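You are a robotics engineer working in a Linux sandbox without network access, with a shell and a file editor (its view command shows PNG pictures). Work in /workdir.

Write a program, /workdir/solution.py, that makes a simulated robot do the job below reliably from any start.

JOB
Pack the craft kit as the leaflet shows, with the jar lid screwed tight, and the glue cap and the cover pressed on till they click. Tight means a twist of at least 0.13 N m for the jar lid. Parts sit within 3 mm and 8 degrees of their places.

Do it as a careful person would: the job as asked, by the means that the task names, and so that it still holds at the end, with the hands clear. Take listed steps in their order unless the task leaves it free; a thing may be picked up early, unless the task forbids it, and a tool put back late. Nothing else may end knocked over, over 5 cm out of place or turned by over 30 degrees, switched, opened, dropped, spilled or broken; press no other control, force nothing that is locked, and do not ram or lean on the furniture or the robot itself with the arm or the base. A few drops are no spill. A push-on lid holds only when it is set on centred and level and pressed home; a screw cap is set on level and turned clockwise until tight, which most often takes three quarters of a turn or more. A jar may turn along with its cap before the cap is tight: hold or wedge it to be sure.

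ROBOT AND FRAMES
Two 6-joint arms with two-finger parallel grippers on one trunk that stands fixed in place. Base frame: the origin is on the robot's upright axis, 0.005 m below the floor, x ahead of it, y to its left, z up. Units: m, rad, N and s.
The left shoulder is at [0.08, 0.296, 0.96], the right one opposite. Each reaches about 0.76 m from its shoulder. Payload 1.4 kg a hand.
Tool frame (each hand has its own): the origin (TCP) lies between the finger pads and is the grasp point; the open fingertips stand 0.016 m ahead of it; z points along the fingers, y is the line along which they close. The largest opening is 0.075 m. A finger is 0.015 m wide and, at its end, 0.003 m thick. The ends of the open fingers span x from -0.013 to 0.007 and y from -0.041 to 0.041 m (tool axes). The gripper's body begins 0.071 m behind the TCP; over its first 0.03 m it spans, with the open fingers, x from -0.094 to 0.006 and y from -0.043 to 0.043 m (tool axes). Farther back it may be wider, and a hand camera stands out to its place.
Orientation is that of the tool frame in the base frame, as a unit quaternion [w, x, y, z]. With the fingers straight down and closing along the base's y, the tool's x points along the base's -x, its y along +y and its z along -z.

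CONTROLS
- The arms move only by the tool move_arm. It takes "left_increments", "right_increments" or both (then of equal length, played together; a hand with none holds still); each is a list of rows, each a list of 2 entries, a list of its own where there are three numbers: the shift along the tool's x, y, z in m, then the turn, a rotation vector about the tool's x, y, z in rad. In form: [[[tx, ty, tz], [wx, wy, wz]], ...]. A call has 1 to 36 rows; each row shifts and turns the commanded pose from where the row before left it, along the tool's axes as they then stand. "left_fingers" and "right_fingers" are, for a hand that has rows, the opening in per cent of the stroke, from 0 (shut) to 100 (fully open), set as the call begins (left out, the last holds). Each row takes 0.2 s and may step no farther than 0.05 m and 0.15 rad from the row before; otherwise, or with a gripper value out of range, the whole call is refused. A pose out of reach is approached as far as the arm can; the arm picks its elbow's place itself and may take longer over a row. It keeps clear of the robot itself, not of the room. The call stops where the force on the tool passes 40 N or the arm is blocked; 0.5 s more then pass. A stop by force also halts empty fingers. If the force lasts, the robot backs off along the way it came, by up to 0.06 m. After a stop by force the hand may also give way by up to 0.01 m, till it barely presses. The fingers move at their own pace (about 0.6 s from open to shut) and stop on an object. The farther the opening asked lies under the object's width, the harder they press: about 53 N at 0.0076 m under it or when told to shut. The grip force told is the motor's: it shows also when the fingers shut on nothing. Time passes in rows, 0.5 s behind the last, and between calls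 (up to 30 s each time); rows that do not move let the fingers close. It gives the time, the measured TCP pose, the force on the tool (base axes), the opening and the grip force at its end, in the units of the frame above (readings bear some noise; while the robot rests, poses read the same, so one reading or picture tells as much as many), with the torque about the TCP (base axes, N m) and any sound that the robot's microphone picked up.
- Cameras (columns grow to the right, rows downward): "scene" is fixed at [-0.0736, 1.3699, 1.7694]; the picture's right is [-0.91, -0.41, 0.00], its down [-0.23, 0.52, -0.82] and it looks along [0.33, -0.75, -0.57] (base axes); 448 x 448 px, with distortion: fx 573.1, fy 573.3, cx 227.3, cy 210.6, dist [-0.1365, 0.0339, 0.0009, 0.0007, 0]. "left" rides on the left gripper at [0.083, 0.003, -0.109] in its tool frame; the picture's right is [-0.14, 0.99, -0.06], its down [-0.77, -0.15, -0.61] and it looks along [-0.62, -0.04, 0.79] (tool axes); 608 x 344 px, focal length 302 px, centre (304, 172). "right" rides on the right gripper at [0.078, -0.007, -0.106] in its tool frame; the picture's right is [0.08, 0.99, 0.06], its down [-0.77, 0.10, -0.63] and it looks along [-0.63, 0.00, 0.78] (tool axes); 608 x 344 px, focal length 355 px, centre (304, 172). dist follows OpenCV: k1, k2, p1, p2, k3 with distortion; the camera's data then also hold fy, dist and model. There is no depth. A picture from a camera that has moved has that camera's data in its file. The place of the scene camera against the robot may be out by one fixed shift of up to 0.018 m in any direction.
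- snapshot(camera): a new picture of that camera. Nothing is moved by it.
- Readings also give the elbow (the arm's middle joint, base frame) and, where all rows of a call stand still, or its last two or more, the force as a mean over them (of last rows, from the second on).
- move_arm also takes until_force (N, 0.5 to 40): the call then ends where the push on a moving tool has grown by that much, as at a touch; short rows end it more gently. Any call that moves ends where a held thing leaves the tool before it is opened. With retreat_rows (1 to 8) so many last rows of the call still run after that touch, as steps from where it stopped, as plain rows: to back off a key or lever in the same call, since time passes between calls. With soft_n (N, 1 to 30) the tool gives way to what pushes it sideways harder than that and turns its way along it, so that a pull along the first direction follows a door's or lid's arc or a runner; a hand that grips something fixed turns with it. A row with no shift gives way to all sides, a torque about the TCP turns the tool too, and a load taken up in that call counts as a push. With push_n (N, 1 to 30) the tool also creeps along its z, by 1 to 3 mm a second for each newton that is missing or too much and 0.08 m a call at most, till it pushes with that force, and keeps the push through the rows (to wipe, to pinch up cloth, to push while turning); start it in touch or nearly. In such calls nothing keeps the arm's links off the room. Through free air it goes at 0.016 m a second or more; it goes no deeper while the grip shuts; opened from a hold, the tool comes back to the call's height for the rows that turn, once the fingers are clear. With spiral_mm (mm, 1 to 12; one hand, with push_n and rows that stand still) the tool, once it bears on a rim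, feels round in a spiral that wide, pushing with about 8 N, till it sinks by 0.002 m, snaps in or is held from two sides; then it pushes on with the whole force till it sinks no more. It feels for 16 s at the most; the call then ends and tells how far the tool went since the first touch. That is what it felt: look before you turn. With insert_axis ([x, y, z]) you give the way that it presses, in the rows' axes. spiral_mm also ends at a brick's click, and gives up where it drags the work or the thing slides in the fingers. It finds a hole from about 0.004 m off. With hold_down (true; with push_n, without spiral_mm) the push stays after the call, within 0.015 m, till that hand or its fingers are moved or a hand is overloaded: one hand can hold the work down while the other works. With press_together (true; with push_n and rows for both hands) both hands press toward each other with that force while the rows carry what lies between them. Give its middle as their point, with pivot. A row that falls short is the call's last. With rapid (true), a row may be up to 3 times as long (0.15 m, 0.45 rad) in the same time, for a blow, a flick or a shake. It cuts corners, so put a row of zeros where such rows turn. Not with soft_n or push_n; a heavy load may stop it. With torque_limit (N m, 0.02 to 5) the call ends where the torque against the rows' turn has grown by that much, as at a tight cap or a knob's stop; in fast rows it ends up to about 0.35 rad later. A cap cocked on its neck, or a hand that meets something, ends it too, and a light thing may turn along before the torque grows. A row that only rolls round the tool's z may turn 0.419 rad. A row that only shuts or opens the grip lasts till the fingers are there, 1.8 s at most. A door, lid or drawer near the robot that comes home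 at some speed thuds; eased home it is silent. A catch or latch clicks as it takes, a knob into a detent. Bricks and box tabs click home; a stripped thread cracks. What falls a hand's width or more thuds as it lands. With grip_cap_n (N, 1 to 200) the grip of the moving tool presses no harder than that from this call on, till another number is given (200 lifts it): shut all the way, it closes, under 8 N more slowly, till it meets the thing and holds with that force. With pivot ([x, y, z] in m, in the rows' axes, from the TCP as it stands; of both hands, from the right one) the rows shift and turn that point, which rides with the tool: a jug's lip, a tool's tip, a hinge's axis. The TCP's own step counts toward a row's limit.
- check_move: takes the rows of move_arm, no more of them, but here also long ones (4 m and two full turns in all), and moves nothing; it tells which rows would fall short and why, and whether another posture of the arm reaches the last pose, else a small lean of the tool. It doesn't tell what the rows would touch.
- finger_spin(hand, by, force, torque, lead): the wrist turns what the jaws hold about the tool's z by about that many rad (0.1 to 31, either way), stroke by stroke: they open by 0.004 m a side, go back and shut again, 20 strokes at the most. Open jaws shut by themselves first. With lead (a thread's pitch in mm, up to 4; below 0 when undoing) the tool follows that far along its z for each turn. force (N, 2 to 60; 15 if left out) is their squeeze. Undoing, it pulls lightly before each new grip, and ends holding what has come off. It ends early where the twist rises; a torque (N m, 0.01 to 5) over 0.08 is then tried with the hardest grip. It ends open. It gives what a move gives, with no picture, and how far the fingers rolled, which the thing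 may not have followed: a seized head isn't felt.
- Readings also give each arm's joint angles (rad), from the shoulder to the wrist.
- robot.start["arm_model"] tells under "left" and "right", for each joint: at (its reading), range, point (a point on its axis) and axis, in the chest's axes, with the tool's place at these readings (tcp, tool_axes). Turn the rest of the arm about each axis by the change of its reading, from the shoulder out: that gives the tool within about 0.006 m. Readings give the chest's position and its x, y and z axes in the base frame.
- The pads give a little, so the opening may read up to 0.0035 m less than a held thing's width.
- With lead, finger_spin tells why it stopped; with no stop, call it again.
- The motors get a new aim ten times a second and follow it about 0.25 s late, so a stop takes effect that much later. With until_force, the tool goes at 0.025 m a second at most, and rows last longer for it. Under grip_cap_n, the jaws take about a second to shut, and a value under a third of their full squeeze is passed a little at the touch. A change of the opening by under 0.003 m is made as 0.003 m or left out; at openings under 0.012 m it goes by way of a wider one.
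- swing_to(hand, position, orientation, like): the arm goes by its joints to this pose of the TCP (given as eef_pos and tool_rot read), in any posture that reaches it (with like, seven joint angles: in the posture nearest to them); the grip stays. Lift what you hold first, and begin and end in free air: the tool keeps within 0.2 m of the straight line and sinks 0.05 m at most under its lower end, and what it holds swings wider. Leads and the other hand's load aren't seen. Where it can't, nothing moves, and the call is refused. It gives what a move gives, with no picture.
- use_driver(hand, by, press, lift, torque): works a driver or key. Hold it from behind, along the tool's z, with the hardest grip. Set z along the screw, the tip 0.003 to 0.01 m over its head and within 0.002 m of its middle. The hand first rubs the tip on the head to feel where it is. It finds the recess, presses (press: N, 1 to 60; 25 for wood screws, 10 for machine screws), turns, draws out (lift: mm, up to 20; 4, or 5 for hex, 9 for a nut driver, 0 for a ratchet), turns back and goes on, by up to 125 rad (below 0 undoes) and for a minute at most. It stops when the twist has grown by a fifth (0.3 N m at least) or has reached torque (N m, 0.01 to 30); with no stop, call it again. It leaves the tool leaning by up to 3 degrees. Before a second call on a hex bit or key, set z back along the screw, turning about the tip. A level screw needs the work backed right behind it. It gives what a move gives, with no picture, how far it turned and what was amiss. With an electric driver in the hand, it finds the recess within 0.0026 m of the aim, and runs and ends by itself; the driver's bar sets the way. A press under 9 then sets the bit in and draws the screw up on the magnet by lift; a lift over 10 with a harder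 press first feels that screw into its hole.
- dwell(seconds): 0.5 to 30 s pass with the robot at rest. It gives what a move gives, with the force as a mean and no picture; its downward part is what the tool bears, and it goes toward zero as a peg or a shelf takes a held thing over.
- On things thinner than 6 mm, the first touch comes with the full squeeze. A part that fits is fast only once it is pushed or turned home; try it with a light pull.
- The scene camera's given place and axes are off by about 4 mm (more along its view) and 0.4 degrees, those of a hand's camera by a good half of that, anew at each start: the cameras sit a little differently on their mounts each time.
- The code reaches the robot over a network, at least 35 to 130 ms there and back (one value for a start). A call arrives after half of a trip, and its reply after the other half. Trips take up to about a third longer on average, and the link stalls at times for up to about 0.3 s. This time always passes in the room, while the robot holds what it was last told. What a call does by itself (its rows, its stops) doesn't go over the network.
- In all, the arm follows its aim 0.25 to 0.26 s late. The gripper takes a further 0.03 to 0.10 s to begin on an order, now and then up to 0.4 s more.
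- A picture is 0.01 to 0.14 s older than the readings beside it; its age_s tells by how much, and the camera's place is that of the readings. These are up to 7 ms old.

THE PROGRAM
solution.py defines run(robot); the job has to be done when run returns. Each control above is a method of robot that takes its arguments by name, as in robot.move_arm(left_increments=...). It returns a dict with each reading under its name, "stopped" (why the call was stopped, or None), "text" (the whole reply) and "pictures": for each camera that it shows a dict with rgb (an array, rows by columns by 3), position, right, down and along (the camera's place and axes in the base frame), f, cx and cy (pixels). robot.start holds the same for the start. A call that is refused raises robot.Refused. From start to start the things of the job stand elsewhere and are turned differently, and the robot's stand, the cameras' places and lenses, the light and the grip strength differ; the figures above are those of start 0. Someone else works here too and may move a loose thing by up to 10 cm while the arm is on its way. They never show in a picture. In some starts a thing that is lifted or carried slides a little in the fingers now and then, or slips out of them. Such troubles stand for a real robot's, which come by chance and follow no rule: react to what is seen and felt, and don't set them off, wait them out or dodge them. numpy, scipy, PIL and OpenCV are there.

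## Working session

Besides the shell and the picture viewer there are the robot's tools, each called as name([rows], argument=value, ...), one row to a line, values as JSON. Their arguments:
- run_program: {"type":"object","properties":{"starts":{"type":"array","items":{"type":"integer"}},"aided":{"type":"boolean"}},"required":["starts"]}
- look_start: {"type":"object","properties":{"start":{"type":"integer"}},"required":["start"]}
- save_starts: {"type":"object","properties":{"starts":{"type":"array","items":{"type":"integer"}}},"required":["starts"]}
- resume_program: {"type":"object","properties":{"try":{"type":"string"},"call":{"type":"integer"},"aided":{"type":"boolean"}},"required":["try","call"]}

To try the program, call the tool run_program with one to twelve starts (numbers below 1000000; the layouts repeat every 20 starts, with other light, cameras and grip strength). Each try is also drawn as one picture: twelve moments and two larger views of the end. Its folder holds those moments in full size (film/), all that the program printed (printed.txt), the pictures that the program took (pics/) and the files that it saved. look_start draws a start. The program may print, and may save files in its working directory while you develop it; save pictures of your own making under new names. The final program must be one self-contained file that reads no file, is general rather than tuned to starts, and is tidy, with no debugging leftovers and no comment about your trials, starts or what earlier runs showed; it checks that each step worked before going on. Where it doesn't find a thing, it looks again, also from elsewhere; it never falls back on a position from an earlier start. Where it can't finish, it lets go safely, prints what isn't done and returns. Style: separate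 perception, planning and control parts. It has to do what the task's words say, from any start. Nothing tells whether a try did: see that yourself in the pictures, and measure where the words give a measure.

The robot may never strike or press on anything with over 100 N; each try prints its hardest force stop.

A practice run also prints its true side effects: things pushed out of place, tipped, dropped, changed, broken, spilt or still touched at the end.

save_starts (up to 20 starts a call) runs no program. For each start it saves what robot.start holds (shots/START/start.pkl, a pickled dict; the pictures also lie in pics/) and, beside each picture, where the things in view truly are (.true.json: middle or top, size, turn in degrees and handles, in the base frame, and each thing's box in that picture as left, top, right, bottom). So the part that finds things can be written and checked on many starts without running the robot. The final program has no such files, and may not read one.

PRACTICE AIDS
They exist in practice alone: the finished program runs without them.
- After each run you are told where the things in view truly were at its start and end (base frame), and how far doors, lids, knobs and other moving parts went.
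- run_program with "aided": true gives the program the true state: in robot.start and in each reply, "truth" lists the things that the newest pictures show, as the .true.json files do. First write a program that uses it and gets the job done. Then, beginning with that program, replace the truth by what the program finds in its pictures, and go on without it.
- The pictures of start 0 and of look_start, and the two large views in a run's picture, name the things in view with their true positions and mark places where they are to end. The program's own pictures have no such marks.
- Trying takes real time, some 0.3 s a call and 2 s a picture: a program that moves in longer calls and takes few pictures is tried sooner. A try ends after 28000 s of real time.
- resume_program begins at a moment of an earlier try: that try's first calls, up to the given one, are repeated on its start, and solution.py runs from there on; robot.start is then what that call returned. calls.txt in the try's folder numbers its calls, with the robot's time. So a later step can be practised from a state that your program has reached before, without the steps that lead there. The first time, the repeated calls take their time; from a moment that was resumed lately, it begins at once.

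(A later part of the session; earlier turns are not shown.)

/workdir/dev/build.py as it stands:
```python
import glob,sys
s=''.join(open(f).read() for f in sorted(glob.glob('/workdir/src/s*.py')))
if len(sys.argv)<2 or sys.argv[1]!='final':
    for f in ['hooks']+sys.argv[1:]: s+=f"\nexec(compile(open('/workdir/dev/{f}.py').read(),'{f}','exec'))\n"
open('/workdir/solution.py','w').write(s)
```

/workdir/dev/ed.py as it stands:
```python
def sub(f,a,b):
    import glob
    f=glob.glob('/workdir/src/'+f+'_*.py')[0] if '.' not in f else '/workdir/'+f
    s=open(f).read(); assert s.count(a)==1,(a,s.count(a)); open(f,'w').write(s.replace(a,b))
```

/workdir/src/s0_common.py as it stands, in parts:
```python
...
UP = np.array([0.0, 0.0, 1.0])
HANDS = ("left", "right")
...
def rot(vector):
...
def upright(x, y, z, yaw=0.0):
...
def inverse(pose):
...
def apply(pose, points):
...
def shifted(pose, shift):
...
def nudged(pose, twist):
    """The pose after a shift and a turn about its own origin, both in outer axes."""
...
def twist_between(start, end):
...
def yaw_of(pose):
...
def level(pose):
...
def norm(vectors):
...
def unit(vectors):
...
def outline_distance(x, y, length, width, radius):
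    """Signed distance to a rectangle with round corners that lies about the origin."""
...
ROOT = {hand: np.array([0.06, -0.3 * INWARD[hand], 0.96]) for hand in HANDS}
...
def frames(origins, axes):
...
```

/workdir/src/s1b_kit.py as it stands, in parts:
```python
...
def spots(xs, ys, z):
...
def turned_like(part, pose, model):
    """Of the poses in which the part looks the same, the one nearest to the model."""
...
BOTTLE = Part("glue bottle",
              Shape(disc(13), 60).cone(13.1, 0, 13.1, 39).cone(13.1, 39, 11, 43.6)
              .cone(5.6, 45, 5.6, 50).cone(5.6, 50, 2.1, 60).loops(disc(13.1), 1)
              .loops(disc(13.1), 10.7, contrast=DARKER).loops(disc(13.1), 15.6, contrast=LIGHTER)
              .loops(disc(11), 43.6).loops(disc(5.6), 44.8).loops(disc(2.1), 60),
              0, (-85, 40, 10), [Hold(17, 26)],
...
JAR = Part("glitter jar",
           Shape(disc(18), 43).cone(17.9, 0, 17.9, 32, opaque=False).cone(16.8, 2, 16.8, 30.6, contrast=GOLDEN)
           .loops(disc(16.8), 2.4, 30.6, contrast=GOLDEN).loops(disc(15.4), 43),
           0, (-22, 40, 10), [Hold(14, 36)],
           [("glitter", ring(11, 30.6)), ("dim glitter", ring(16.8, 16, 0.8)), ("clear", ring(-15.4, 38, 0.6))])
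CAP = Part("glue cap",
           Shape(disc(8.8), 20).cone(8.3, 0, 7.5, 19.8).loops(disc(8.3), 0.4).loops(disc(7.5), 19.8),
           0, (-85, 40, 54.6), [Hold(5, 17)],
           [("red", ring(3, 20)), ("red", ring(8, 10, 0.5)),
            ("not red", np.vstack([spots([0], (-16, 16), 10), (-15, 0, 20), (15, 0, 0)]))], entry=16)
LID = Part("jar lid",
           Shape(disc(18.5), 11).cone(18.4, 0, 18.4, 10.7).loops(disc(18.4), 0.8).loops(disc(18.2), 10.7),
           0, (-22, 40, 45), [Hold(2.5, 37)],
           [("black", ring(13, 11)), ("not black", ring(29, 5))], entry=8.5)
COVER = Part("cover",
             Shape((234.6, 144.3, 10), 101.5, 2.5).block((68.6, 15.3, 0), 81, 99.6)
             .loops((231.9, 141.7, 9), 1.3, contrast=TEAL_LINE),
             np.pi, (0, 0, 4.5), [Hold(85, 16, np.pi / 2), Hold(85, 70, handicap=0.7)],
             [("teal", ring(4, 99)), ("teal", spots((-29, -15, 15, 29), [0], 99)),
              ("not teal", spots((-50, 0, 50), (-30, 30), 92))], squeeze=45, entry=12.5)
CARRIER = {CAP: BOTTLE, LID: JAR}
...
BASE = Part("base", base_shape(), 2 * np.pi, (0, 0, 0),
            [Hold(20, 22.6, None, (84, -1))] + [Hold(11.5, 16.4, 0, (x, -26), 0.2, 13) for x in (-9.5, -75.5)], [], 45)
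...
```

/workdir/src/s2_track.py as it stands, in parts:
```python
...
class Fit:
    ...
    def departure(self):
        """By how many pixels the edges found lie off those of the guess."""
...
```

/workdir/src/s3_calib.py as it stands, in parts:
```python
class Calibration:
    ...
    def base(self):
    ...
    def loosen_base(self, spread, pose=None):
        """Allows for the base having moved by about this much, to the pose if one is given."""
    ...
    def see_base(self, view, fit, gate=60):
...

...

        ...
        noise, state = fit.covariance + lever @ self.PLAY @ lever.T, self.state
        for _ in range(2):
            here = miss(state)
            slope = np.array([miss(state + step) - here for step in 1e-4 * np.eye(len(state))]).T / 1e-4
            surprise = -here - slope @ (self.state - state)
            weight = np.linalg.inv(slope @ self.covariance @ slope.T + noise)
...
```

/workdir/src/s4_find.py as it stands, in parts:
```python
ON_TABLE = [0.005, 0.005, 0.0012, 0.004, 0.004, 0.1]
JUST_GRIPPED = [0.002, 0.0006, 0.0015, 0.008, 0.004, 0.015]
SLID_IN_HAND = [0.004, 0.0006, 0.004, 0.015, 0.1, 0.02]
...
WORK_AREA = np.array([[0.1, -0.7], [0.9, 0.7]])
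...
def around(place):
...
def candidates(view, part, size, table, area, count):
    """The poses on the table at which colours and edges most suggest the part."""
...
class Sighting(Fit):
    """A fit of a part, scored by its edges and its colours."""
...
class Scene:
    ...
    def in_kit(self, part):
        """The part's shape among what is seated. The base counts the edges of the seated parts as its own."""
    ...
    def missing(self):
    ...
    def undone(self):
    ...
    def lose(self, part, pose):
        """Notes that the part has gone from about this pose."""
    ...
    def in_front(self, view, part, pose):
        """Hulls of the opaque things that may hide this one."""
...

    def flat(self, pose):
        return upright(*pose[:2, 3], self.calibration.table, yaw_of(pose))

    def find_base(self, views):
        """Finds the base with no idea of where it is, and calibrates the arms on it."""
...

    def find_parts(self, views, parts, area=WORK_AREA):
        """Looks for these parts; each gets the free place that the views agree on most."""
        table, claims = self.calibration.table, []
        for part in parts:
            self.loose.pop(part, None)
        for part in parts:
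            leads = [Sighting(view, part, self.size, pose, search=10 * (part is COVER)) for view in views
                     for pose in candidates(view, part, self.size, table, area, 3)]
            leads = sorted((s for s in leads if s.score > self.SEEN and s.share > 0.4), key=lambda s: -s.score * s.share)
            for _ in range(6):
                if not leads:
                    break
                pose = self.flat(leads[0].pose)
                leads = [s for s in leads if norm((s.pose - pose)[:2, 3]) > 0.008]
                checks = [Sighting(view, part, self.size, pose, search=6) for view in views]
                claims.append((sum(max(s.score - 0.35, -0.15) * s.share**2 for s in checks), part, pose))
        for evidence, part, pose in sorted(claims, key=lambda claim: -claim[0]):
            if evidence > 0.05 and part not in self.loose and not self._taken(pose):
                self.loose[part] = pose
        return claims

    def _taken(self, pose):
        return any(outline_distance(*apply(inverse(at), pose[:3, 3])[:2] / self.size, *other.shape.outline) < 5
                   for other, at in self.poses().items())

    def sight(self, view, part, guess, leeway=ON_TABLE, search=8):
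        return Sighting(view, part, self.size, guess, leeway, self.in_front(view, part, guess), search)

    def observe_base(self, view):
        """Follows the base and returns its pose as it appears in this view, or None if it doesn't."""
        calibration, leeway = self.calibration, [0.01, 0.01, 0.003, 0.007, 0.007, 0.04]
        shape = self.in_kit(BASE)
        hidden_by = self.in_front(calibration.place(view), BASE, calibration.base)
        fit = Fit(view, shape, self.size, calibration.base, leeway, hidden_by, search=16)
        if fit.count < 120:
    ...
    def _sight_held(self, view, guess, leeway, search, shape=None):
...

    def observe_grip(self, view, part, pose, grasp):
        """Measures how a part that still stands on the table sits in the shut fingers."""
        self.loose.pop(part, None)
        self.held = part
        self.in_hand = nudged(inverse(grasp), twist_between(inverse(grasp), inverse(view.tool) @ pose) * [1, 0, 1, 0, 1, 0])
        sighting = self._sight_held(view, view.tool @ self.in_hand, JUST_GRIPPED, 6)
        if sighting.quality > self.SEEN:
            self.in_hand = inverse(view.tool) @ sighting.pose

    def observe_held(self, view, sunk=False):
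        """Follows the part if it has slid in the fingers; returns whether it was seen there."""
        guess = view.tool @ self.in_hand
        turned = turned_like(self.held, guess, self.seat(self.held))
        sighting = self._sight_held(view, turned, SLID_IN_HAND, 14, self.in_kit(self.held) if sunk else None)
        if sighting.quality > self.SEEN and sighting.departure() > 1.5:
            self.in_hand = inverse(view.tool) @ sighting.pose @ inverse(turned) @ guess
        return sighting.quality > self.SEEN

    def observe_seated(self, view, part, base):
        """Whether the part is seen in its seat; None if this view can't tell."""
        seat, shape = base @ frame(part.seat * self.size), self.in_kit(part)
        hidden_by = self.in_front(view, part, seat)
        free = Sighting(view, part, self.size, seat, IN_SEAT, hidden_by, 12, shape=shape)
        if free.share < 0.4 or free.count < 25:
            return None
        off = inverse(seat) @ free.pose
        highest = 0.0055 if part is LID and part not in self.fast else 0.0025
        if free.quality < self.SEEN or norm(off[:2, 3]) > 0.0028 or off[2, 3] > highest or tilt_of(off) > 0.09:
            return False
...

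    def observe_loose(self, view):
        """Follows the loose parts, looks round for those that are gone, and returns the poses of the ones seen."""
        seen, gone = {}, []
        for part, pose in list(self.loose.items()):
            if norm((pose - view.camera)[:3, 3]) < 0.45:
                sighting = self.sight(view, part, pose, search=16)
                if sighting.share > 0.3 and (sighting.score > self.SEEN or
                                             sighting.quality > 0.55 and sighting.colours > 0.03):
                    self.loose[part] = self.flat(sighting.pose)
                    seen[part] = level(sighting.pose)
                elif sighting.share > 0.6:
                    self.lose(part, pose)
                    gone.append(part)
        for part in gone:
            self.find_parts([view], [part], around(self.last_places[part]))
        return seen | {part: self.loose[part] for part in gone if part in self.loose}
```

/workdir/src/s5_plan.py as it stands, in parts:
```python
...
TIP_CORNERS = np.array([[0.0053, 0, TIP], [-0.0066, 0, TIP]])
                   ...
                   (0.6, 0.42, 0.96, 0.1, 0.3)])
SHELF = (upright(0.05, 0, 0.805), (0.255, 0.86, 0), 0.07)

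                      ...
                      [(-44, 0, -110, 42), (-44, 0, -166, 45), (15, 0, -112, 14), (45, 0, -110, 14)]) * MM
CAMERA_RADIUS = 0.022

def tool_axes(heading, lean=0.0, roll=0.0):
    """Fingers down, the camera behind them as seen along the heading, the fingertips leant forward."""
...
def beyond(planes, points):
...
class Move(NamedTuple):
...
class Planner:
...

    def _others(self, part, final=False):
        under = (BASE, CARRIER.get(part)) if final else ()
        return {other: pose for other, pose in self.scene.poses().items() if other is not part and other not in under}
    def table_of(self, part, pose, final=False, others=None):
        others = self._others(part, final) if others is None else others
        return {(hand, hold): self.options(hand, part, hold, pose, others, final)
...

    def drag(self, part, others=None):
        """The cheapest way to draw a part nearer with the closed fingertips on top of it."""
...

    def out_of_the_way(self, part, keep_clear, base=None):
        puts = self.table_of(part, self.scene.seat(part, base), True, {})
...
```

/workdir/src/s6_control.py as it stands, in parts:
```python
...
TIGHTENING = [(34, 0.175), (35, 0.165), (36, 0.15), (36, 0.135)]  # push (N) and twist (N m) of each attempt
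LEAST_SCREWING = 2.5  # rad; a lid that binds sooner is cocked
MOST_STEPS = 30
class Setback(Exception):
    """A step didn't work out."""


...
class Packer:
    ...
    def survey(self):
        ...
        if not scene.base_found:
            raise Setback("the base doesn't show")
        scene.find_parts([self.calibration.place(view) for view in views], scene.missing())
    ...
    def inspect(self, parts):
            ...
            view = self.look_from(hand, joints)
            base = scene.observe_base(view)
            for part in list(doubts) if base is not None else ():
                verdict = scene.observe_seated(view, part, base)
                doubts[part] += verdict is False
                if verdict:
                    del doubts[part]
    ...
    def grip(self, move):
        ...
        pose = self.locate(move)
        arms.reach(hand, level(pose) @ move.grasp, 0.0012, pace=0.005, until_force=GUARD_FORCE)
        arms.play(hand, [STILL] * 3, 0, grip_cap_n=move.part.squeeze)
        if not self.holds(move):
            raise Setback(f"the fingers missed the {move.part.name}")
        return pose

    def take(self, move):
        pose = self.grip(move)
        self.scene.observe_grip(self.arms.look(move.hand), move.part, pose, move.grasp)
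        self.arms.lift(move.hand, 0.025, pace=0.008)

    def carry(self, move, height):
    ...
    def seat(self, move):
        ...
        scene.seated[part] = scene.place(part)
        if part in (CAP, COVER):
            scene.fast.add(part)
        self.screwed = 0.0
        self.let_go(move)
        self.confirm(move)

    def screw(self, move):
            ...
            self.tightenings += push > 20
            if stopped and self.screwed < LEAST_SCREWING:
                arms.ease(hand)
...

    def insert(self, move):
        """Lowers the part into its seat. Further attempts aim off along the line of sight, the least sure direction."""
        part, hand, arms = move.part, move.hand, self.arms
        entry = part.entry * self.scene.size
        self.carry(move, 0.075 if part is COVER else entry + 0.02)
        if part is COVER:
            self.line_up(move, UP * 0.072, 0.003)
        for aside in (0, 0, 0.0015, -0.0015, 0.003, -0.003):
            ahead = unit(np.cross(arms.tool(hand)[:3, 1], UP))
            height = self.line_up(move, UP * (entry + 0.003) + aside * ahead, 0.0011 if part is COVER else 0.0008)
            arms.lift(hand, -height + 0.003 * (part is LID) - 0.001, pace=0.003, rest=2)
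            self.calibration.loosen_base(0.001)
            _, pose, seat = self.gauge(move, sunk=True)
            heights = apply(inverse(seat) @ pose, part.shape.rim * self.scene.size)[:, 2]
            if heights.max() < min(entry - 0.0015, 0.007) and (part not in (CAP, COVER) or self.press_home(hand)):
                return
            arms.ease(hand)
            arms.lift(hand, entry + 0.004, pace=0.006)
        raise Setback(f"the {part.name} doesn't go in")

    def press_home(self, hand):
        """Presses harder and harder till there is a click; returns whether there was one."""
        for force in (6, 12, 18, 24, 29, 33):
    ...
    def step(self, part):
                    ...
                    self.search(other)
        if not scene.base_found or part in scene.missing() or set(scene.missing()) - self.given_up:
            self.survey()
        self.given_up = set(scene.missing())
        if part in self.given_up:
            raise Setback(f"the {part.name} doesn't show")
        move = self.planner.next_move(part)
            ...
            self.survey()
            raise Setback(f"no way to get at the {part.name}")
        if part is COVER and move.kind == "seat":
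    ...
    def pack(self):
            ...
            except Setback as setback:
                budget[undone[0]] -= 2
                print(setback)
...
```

```bash
cd /workdir/dev && python - <<'E'
from ed import sub
sub('s5','(0.255, 0.86, 0), 0.07)','(0.255, 0.86, 0), 0.064)')
sub('s5','CAMERA_RADIUS = 0.022','CAMERA_RADIUS = 0.021')
s=open('/workdir/src/s5_plan.py').read()
a=s.index('    def drag(self'); b=s.index('    def out_of_the_way')
s=s[:a]+'''    def touches(self, part, start, ahead):
        """Places on a part's top to draw it along by, each with a cost: from near its front it would tip."""
        size = self.scene.size
        if part in (BASE, COVER):
            tops = spots([35], [0], 17) if part is BASE else spots((-80, 0, 80), (-35, 0, 35), 81)[1::2]
            return [(top, 5 * (top - start[:3, 3]) @ ahead) for top in apply(start, tops * size)]
        back = np.array([-np.sign(start[:3, 0] @ ahead), 0, 0]) if part.period else -ahead @ start[:3, :3]
        best = min(0.4 * part.shape.outline[0], max(part.shape.height - part.shape.outline[0] / 2, 0))
        return [(apply(start, (UP * part.shape.height + (best - short) * back) * size), short / 8) for short in (0, 4)]

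    def drag(self, part, others=None):
        """The cheapest way to draw a part into easier reach with the closed fingertips on top of it."""
        scene, moves = self.scene, []
        start, others = scene.poses()[part], self._others(part) if others is None else others
        swing, lean, roll = (a.ravel() for a in np.meshgrid([-0.3, -0.15, 0, 0.15, 0.3], np.arange(-0.8, 1.15, 0.08),
                                                            [-1.9, -1.5, -0.8, 0, 0.8, 1.5, 1.9]))
        for hand in HANDS:
            away = (start[:3, 3] - ROOT[hand]) * [1, 1, 0]
            ahead = unit(away) * np.sign(0.3 - norm(away))
            axes = tool_axes(np.arctan2(away[1], away[0]) + swing, lean, roll)
            corners = np.einsum("nij,nj->ni", axes, TIP_CORNERS[(axes[:, 2] @ TIP_CORNERS.T).argmin(1)])
            for (touch, risk), angle, length in itertools.product(self.touches(part, start, ahead),
                                                                  (0, -0.4, 0.4, -0.8, 0.8), (0.08, 0.05, 0.03)):
                pull, tools = length * rot(UP * angle) @ ahead, frames(touch - corners, axes)
                rims = apply(start, part.shape.rim * scene.size) + np.linspace(0.3, 1, 5)[:, None, None] * pull
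                if (self.space.clearance(rims, 0.0, self.space.obstacles(others)).min() < 0.012 or
                        beyond(self.space.table_planes, rims).max() > 0.02):
                    continue
                cost = self.effort(hand, tools, [UP * 0.025, pull], 0, part, start, others)
                cost += risk + np.abs(lean) + 0.1 * np.abs(roll) + abs(angle) - 10 * length
                if cost.min() < np.inf:
                    moves.append(Move(5 + cost.min(), part, hand, None, inverse(start) @ tools[cost.argmin()], start,
                                      shifted(start, pull), "drag"))
        return min(moves, key=lambda move: move.cost, default=None)

    def toward_seat(self, part):
        """The next move that gets the part to its seat, or nearer to that."""
        picks = self.table_of(part, self.scene.loose[part])
        puts = self.table_of(part, self.scene.seat(part), True)
        moves = [self.link(part, picks, puts, True)]
        if not moves[0] or moves[0].cost > 1.2:
            moves.append(self.link(part, picks, picks) and self.relay(part, picks, puts))
        distance = min(norm((self.scene.loose[part][:3, 3] - ROOT[hand])[:2]) for hand in HANDS)
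        if all(not move or move.cost > 6 for move in moves) and not 0.22 < distance < 0.5 and part not in (BOTTLE, JAR):
            moves.append(self.drag(part))
        return min(filter(None, moves), key=lambda move: move.cost, default=None) or self.make_room(part)

'''+s[b:]
open('/workdir/src/s5_plan.py','w').write(s)
sub('s5','''    def _others(self, part, final=False):
        under = (BASE, CARRIER.get(part)) if final else ()''','''    def _others(self, part, on_base=False):
        under = (BASE, CARRIER.get(part)) if on_base else ()''')
sub('s5','others = self._others(part, final) if others is None else others','others = self._others(part, self.scene.on_base(pose)) if others is None else others')
# perception
sub('s4','''JUST_GRIPPED = [0.002, 0.0006, 0.0015, 0.008, 0.004, 0.015]''','''ON_BASE = [0.004, 0.004, 0.003, 0.08, 0.08, 0.1]
FIRM_IN_HAND = [0.003, 0.0006, 0.003, 0.006, 0.003, 0.015]''')
s=open('/workdir/src/s4_find.py').read()
a=s.index('    def flat(self'); b=s.index('    def find_base')
s=s[:a]+'''    def on_base(self, pose):
        return outline_distance(*apply(inverse(self.calibration.base), pose[:3, 3])[:2] / self.size,
                                *BASE.shape.outline) < 0

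    def settled(self, pose):
        """The pose made level, and put on the table unless it is on the base."""
        return upright(*pose[:2, 3], pose[2, 3] if self.on_base(pose) else self.calibration.table, yaw_of(pose))

    def leeway(self, pose):
        return ON_BASE if self.on_base(pose) else ON_TABLE

'''+s[b:]
a=s.index('    def find_parts(self'); b=s.index('    def observe_base')
s=s[:a]+'''    def find_parts(self, views, parts, area=WORK_AREA):
        """Looks for these parts; each gets the free place that the views agree on most."""
        claims = []
        for part in parts:
            self.loose.pop(part, None)
        for part in parts:
            leads = [Sighting(view, part, self.size, pose, self.leeway(pose), search=10 * (part is COVER))
                     for view in views for pose in self._guesses(view, part, area)]
            leads = sorted((s for s in leads if s.score > self.SEEN and s.share > 0.4), key=lambda s: -s.score * s.share)
            for _ in range(6):
                if not leads:
                    break
                pose = self.settled(leads[0].pose)
                leads = [s for s in leads if norm((s.pose - pose)[:2, 3]) > 0.008]
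                checks = [Sighting(view, part, self.size, pose, self.leeway(pose), search=6) for view in views]
                claims.append((sum(max(s.score - 0.35, -0.15) * s.share**2 for s in checks), part, pose))
        for evidence, part, pose in sorted(claims, key=lambda claim: -claim[0]):
            if evidence > 0.05 and part not in self.loose and not self._taken(part, pose):
                self.loose[part] = pose

    def _guesses(self, view, part, area):
        """Likely poses on the table; for a part that has been lost, also on the base and askew in its seat."""
        table = self.calibration.table
        poses = [pose for pose in candidates(view, part, self.size, table, area, 3) if not self.on_base(pose)]
        if part in self.last_places:
            poses += filter(self.on_base, candidates(view, part, self.size, table + 15 * self.size, area, 3))
            poses += [shifted(self.seat(part), UP * part.entry * self.size * share) for share in (0, 0.5, 1)]
        return poses

    def _taken(self, part, pose):
        return any(outline_distance(*apply(inverse(at), pose[:3, 3])[:2] / self.size, *other.shape.outline) < 2
                   for other, at in self.poses().items() if other not in (BASE, CARRIER.get(part)) and part is not COVER)

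'''+s[b:]
a=s.index('    def observe_grip(self'); b=s.index('    def observe_seated')
s=s[:a]+'''    def observe_grip(self, view, part, pose, grasp):
        """Measures how a part that hasn't been lifted yet sits in the shut fingers."""
        self.loose.pop(part, None)
        self.held = part
        play = twist_between(inverse(grasp), inverse(view.tool) @ pose) * [1, 0, 1, 0, 1, 0]
        self.in_hand = nudged(inverse(grasp), play)
        sighting = self._sight_held(view, view.tool @ self.in_hand, FIRM_IN_HAND, 8)
        if sighting.quality > self.SEEN:
            self.in_hand = inverse(view.tool) @ sighting.pose

    def observe_held(self, view, sunk=False):
        """Follows the part, which may have slid in the fingers; returns whether it was seen there."""
        guess = view.tool @ self.in_hand
        turned, shape = turned_like(self.held, guess, self.seat(self.held)), self.in_kit(self.held) if sunk else None
        best = self._sight_held(view, turned, SLID_IN_HAND, 14, shape)
        if best.quality > 0.48 and best.departure() < 1.5:
            best = self._sight_held(view, turned, FIRM_IN_HAND, 0, shape)
        else:
            slides = [nudged(turned, np.r_[-UP * drop, view.tool[:3, 1] * pitch])
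                      for drop in (0, 0.007, 0.014, 0.021)[:1 if sunk else 4] for pitch in (0, -0.2, 0.2)]
            best = max([best] + [self._sight_held(view, pose, SLID_IN_HAND, 14, shape) for pose in slides],
                       key=lambda s: s.quality * s.count / (s.count + 15) - 0.3 * norm(twist_between(turned, s.pose)[3:]))
            best = self._sight_held(view, best.pose, SLID_IN_HAND, 0, shape)
        if best.quality > self.SEEN:
            self.in_hand = inverse(view.tool) @ best.pose @ inverse(turned) @ guess
        return best.quality > self.SEEN

'''+s[b:]
a=s.index('    def observe_loose(self')
s=s[:a]+'''    def observe_loose(self, view):
        """Follows the loose parts, looks round for those that are gone, and returns the poses of the ones seen."""
        seen, gone = {}, []
        for part, pose in list(self.loose.items()):
            distance = norm((pose - view.camera)[:3, 3])
            if distance < 0.45:
                sighting = Sighting(view, part, self.size, pose, self.leeway(pose), self.in_front(view, part, pose), 16)
                if sighting.share > 0.3 and (sighting.score > self.SEEN or
                                             sighting.quality > 0.55 and sighting.colours > 0.03):
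                    self.loose[part] = self.settled(sighting.pose)
                    seen[part] = level(sighting.pose)
                elif sighting.share > 0.6 and sighting.score < 0.25 and distance < 0.35:
                    self.lose(part, pose)
                    gone.append(part)
        for part in gone:
            self.find_parts([view], [part], around(self.last_places[part]))
        return seen | {part: self.loose[part] for part in gone if part in self.loose}


'''
open('/workdir/src/s4_find.py','w').write(s)
# control
sub('s6','''        arms.reach(hand, level(pose) @ move.grasp, 0.0012, pace=0.005, until_force=GUARD_FORCE)
        arms.play(hand, [STILL] * 3, 0, grip_cap_n=move.part.squeeze)
        if not self.holds(move):
            raise Setback(f"the fingers missed the {move.part.name}")
        return pose

    def take(self, move):
        pose = self.grip(move)
        self.scene.observe_grip(self.arms.look(move.hand), move.part, pose, move.grasp)
        self.arms.lift(move.hand, 0.025, pace=0.008)
''','''        self.shut_on(move, pose)
        return pose

    def shut_on(self, move, pose):
        self.arms.reach(move.hand, level(pose) @ move.grasp, 0.0012, pace=0.005, rest=2, until_force=GUARD_FORCE)
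        self.arms.play(move.hand, [STILL] * 3, 0, grip_cap_n=move.part.squeeze)
        if not self.holds(move):
            raise Setback(f"the fingers missed the {move.part.name}")

    def take(self, move):
        """Grips the part, once more if the first grip is seen to be off, and lifts it."""
        scene, arms, hand = self.scene, self.arms, move.hand
        pose = self.grip(move)
        scene.observe_grip(arms.look(hand), move.part, pose, move.grasp)
        if norm((inverse(scene.in_hand) - move.grasp)[:3, 3] * [0.5, 0.5, 1]) > 0.0018 * (1 + (move.kind == "relay")):
            pose = arms.tool(hand) @ scene.in_hand
            arms.play(hand, [STILL] * 2, self.planner.opening(move.hold))
            self.shut_on(move, pose)
            scene.observe_grip(arms.look(hand), move.part, pose, move.grasp)
        arms.lift(hand, 0.025, pace=0.008)
''')
sub('s6','''        base = scene.observe_base(view)
        if base is None or not (scene.observe_held(view, sunk) or sunk):
            raise Setback(f"lost sight of the {move.part.name} or its seat")
''','''        base = scene.observe_base(view)
        rim_merges = move.part is COVER and (view.tool @ scene.in_hand)[2, 3] < self.calibration.table + 0.04
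        if base is None or not (rim_merges or scene.observe_held(view, sunk) or sunk):
            raise Setback(f"lost sight of the {move.part.name} or its seat")
''')
s=open('/workdir/src/s6_control.py').read()
a=s.index('    def insert(self'); b=s.index('    def press_home')
s=s[:a]+'''    def insert(self, move):
        """Lowers the part into its seat. Further attempts aim off along the line of sight, the least sure direction."""
        part, hand, arms = move.part, move.hand, self.arms
        entry, rest = part.entry * self.scene.size, {LID: 0.0045, CAP: 0.0015, COVER: 0.002}.get(part, 0)
        self.carry(move, 0.075 if part is COVER else entry + 0.02)
        for aside in (0, 0, 0.0015, -0.0015):
            if part is COVER:
                self.line_up(move, UP * 0.072, 0.003)
            ahead = unit(np.cross(arms.tool(hand)[:3, 1], UP))
            height = self.line_up(move, UP * (entry + 0.003) + aside * ahead, 0.0011 if part is COVER else 0.0008)
            arms.lift(hand, rest - height - 0.002, pace=0.003, rest=2)
            self.calibration.loosen_base(0.001)
            _, pose, seat = self.gauge(move, sunk=True)
            heights = apply(inverse(seat) @ pose, part.shape.rim * self.scene.size)[:, 2] - rest
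            sunk = heights.mean() < 0.36 * min(entry, 0.012) and heights.max() < 0.6 * min(entry, 0.012)
            if sunk and (part not in (CAP, COVER) or self.press_home(hand)):
                return
            arms.ease(hand)
            arms.lift(hand, entry + 0.004, pace=0.006)
        raise Setback(f"the {part.name} doesn't go in")

'''+s[b:]
open('/workdir/src/s6_control.py','w').write(s)
sub('s6','''        if part in (CAP, COVER):
            scene.fast.add(part)
        self.screwed = 0.0
        self.let_go(move)
        self.confirm(move)''','''        if part in (CAP, COVER):
            scene.fast.add(part)
        self.screwed = 0.0
        self.let_go(move)
        if part not in scene.fast:
            self.confirm(move)''')
sub('s6','if stopped and self.screwed < LEAST_SCREWING:','if stopped and self.screwed < SCREWING[0] or self.screwed > SCREWING[1]:')
sub('s6','LEAST_SCREWING = 2.5  # rad; a lid that binds sooner is cocked','SCREWING = (2.5, 22)  # rad; a lid that binds sooner, or still doesn\'t after that, hasn\'t caught the thread')
sub('s6','''        if not scene.base_found or part in scene.missing() or set(scene.missing()) - self.given_up:
            self.survey()
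''','''        for _ in range(2):
            if not scene.base_found or part in scene.missing() or set(scene.missing()) - self.given_up:
                self.survey()
''')
sub('s6','''            raise Setback(f"the {part.name} doesn't show")''','''            raise Setback(f"the {part.name} doesn't show", 12)''')
sub('s6','''            raise Setback(f"no way to get at the {part.name}")''','''            raise Setback(f"no way to get at the {part.name}", 10)''')
sub('s6','''raise Setback("the base doesn't show")''','''raise Setback("the base doesn't show", 6)''')
sub('s6','''    """A step didn't work out."""
''','''    """A step didn't work out. weight is how many further steps that uses up."""

    def __init__(self, reason, weight=2):
        super().__init__(reason)
        self.weight = weight
''')
sub('s6','budget[undone[0]] -= 2','budget[undone[0]] -= setback.weight')
E
python t_plan.py "[18,0,3]"
cat > x_far.py <<'E'
def MAIN(P):
    P.begin(); P.survey(); sc=P.scene
    d=lambda p:min(norm((sc.loose[p][:3,3]-ROOT[h])[:2]) for h in HANDS)
    for p in [p for p in sc.loose if not .2<d(p)<.67]:
        for k in range(4):
            try: P.step(p)
            except Setback as e: pass
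            LOG(' DONE',[(t['centre'],t['tilt']) for t in _H['last']['truth'] if t['name']==_TN.get(p,'chalk pastel')])
            if p in sc.seated or p in sc.loose and .2<d(p)<.6: break
    P.park()
E
python build.py x_far
```

```text
18 8s 8 glja>l0 st>r0 ba>l21 orch>l49:3 yech~l55:5 yech>l40 jali>l26 co>r57:3 co!r21
0 11s 11 grch>l7 stro>l14 glja>l0 ba>r34 glbo>l44 glca>r7 jali~r59:7 jali~r50:6 jali~r41:7 co>l66:3 jali>r44 co!l7
3 8s 8 yech>l0 orch>l7 stro>r27 sp>l0 ba>r7 grch~l50:6 grch>l40e glca>r0 co!r14
```

```bash
cd /workdir && ls && wc -l src/*.py && cat dev/x_far.py && cat dev/hooks.py
```

```text
dev
pics
runs
shots
solution.py
src
start0
v
  161 src/s0_common.py
  120 src/s1_shapes.py
  127 src/s1b_kit.py
  183 src/s2_track.py
  103 src/s3_calib.py
  315 src/s4_find.py
  443 src/s5_plan.py
  476 src/s6_control.py
 1928 total
def MAIN(P):
    P.begin(); P.survey(); sc=P.scene
    d=lambda p:min(norm((sc.loose[p][:3,3]-ROOT[h])[:2]) for h in HANDS)
    for p in [p for p in sc.loose if not .2<d(p)<.67]:
        for k in range(4):
            try: P.step(p)
            except Setback as e: pass
            LOG(' DONE',[(t['centre'],t['tilt']) for t in _H['last']['truth'] if t['name']==_TN.get(p,'chalk pastel')])
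            if p in sc.seated or p in sc.loose and .2<d(p)<.6: break
    P.park()
# dev only: logs to log.txt, keeps views (views.pkl) and planner states (state_CALL.pkl)
import pickle,time,traceback
np.set_printoptions(suppress=True,precision=1,linewidth=220)
_H=dict(n=0,pic=0,f=None,depth=0)
def LOG(*a):
    if _H['f'] is None: _H['f']=open('log.txt','w',buffering=1)
    print(*a,file=_H['f'])
def TW(a,b): return twist_between(a,b)*([1000]*3+[57.3]*3)
class _R:
    def __init__(s,r): s.r=r; s.start=r.start; s.Refused=r.Refused
    def __getattr__(s,name):
        def f(**kw):
            _H['n']+=1; r=getattr(s.r,name)(**kw)
            if name=='snapshot':
                _H['pic']+=1; _H['last']=r; LOG(f"  #{_H['n']} pic {_H['pic']}"); return r
            h=kw.get('hand') or ('left' if 'left_increments' in kw else 'right')
            ex=' | '.join(l for l in r['text'].split('\n') if not l.startswith(('time','left_','right_','chest','left joints allow','right joints allow','head')))
            o={k:v for k,v in kw.items() if not k.endswith(('increments','axis','fingers'))}
            LOG(f"  {'!' if ex else ''}#{_H['n']} {name[:4]} {h[0]} n{len(kw.get(h+'_increments',[]))} t{r.get('time')}",np.array(r[h+'_eef_pos'])*1000,'F',np.array(r[h+'_wrist_force']),'Mz',r[h+'_moment'][2],'o',r[h+'_opening'],o or '',ex)
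            return r
        return f
def _wrap(cls,name,after=None,before=None):
    g=getattr(cls,name)
    def f(s,*a,**k):
        if before: before(s,*a,**k)
        r=g(s,*a,**k)
        if after: after(s,r,*a,**k)
        return r
    setattr(cls,name,f)
def _look(s,v,h):
    v.id=_H['pic']; pic=dict(_H['last']['pictures'][h]); pic['rgb']=cv2.imencode('.png',pic['rgb'])[1]
    pickle.dump(dict(pic=pic,st={k:x for k,x in s.readings.items() if k not in('pictures','truth','text')},cam=h,truth=_H['last'].get('truth'),state=_state(_H['P'])),open(f'v{v.id:03d}.pkl','wb'))
_wrap(Arms,'look',_look)
_SH={id(p.shape):p.name for p in PARTS+[BASE]}
def _fit(s,r,*a,**k):
    sh=s.shape.members[0][0] if isinstance(s.shape,Group) else s.shape
    if _H['depth'] or not s.count or id(sh) not in _SH: return
    LOG(f"    fit {s.view.id} {_SH[id(sh)]} q{s.quality:.2f} c{getattr(s,'colours',1):.2f} sh{s.share:.2f} n{s.count}",TW(s.guess,s.pose))
    pickle.dump((s.view.id,_SH[id(sh)],inverse(s.view.camera)@s.pose,s.size),open('fits.pkl','ab'))
_wrap(Sighting,'__init__',_fit); _wrap(Fit,'__init__',lambda s,r,*a,**k:type(s) is Fit and _fit(s,r))
def _in(s,*a,**k): _H['depth']+=1
def _out(s,r,*a,**k):
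    _H['depth']-=1
    if len(a)>1: LOG(' FIND',{p.name:(s.loose[p][:2,3]*1000).round().tolist() if p in s.loose else None for p in a[1]})
_wrap(Scene,'find_parts',_out,_in); _wrap(Scene,'find_base',_out,_in)
def _state(P):
    sc=P.scene; C=sc.calibration
    return dict(state=C.state.copy(),cov=C.covariance.copy(),mounts=C.mounts,loose={p.name:x for p,x in sc.loose.items()},seated={p.name:x for p,x in sc.seated.items()},held=sc.held and sc.held.name,in_hand=sc.in_hand,fast=[p.name for p in sc.fast],foot=P.space.footprints,working=P.working)
def _ex(s,m):
    pickle.dump(_state(s),open(f"state_{_H['n']}.pkl",'wb'))
    LOG(f"MOVE @{_H['n']} {m.part.name} {m.kind} {m.hand} lean{np.arccos(min(1,-m.grasp[2,2]))*57:.0f} w{m.hold and m.hold.width} cost{m.cost:.1f}",m.start[:2,3]*1000,m.goal[:2,3]*1000,f'cpu{time.process_time():.0f}')
_wrap(Packer,'execute',before=_ex)
_TN={STAMP:'stamp block',SPOOL:'yarn spool',ROLL:'sticker roll',BOTTLE:'glue bottle',JAR:'glitter jar',CAP:'bottle cap',LID:'jar lid',COVER:'kit cover',BASE:'kit base'}
def TRUE(part):
    T=_H['last'].get('truth') or []; b=[t for t in T if t['name']=='kit base']; ts=[t for t in T if t['name']==_TN.get(part,'chalk pastel')]
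    if not b or not ts: return ''
    b=b[0]; R=rot(UP*np.radians(b['yaw'])); k=b['size'][0]/0.24
    d,t=min(((((np.array(t['centre'])-b['centre'])@R*1000-part.seat*k)[:2],t) for t in ts),key=lambda x:norm(x[0]))
    return f"TRUE {d} z{(np.array(t['foot_top_z'])-b['foot_top_z'][0])*1000-part.seat[2]*k} tilt{t['tilt']} yaw{t['yaw']-b['yaw']}"
_wrap(Packer,'gauge',lambda s,r,m,**a:LOG(' gauge'+'S'*len(a),TW(r[2],r[1]),TRUE(m.part)))
_wrap(Packer,'execute',lambda s,r,m:m.kind in('seat','screw','press') and LOG(' DONE',m.part.name,TRUE(m.part),*([round(s.screwed,1),s.tightenings,LID in s.scene.fast]*(m.kind=='screw'))))
_wrap(Scene,'observe_seated',lambda s,r,v,p,b:LOG(' seated' if r else ' DOUBT',p.name,r,TRUE(p)))
_wrap(Fit,'departure',lambda s,r:LOG(f'    dep {r:.2f}'))
_si=Setback.__init__
def _sb(s,*a): LOG('SETBACK' if 'torque grew' not in a[0] else ' torque',*a); _si(s,*a)
Setback.__init__=_sb
def restore(P,st):
    N={p.name:p for p in PARTS}; C=P.calibration; sc=P.scene
    C.state,C.covariance,C.mounts=st['state'].copy(),st['cov'].copy(),st['mounts']; sc.loose={N[n]:x for n,x in st['loose'].items()}; sc.seated={N[n]:(st['seated'][n] if isinstance(st['seated'],dict) else N[n].seat) for n in st['seated']}; sc.base_found=True
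    sc.fast={N[n] for n in st.get('fast',['glue cap'])}; sc.held=N.get(st['held']); sc.in_hand=st['in_hand']; P.space.footprints=st['foot']; P.space.learn(); P.working=st['working']
def MAIN(P): P.pack()
def run(robot):
    _H.update(n=0,pic=0,f=None,depth=0); P=_H['P']=Packer(_R(robot))
    try: MAIN(P)
    except Exception: LOG('CRASH',traceback.format_exc()); print(traceback.format_exc()[-400:])
    LOG('END',[p.name for p in P.scene.undone()],f'cpu{time.process_time():.0f}')
```

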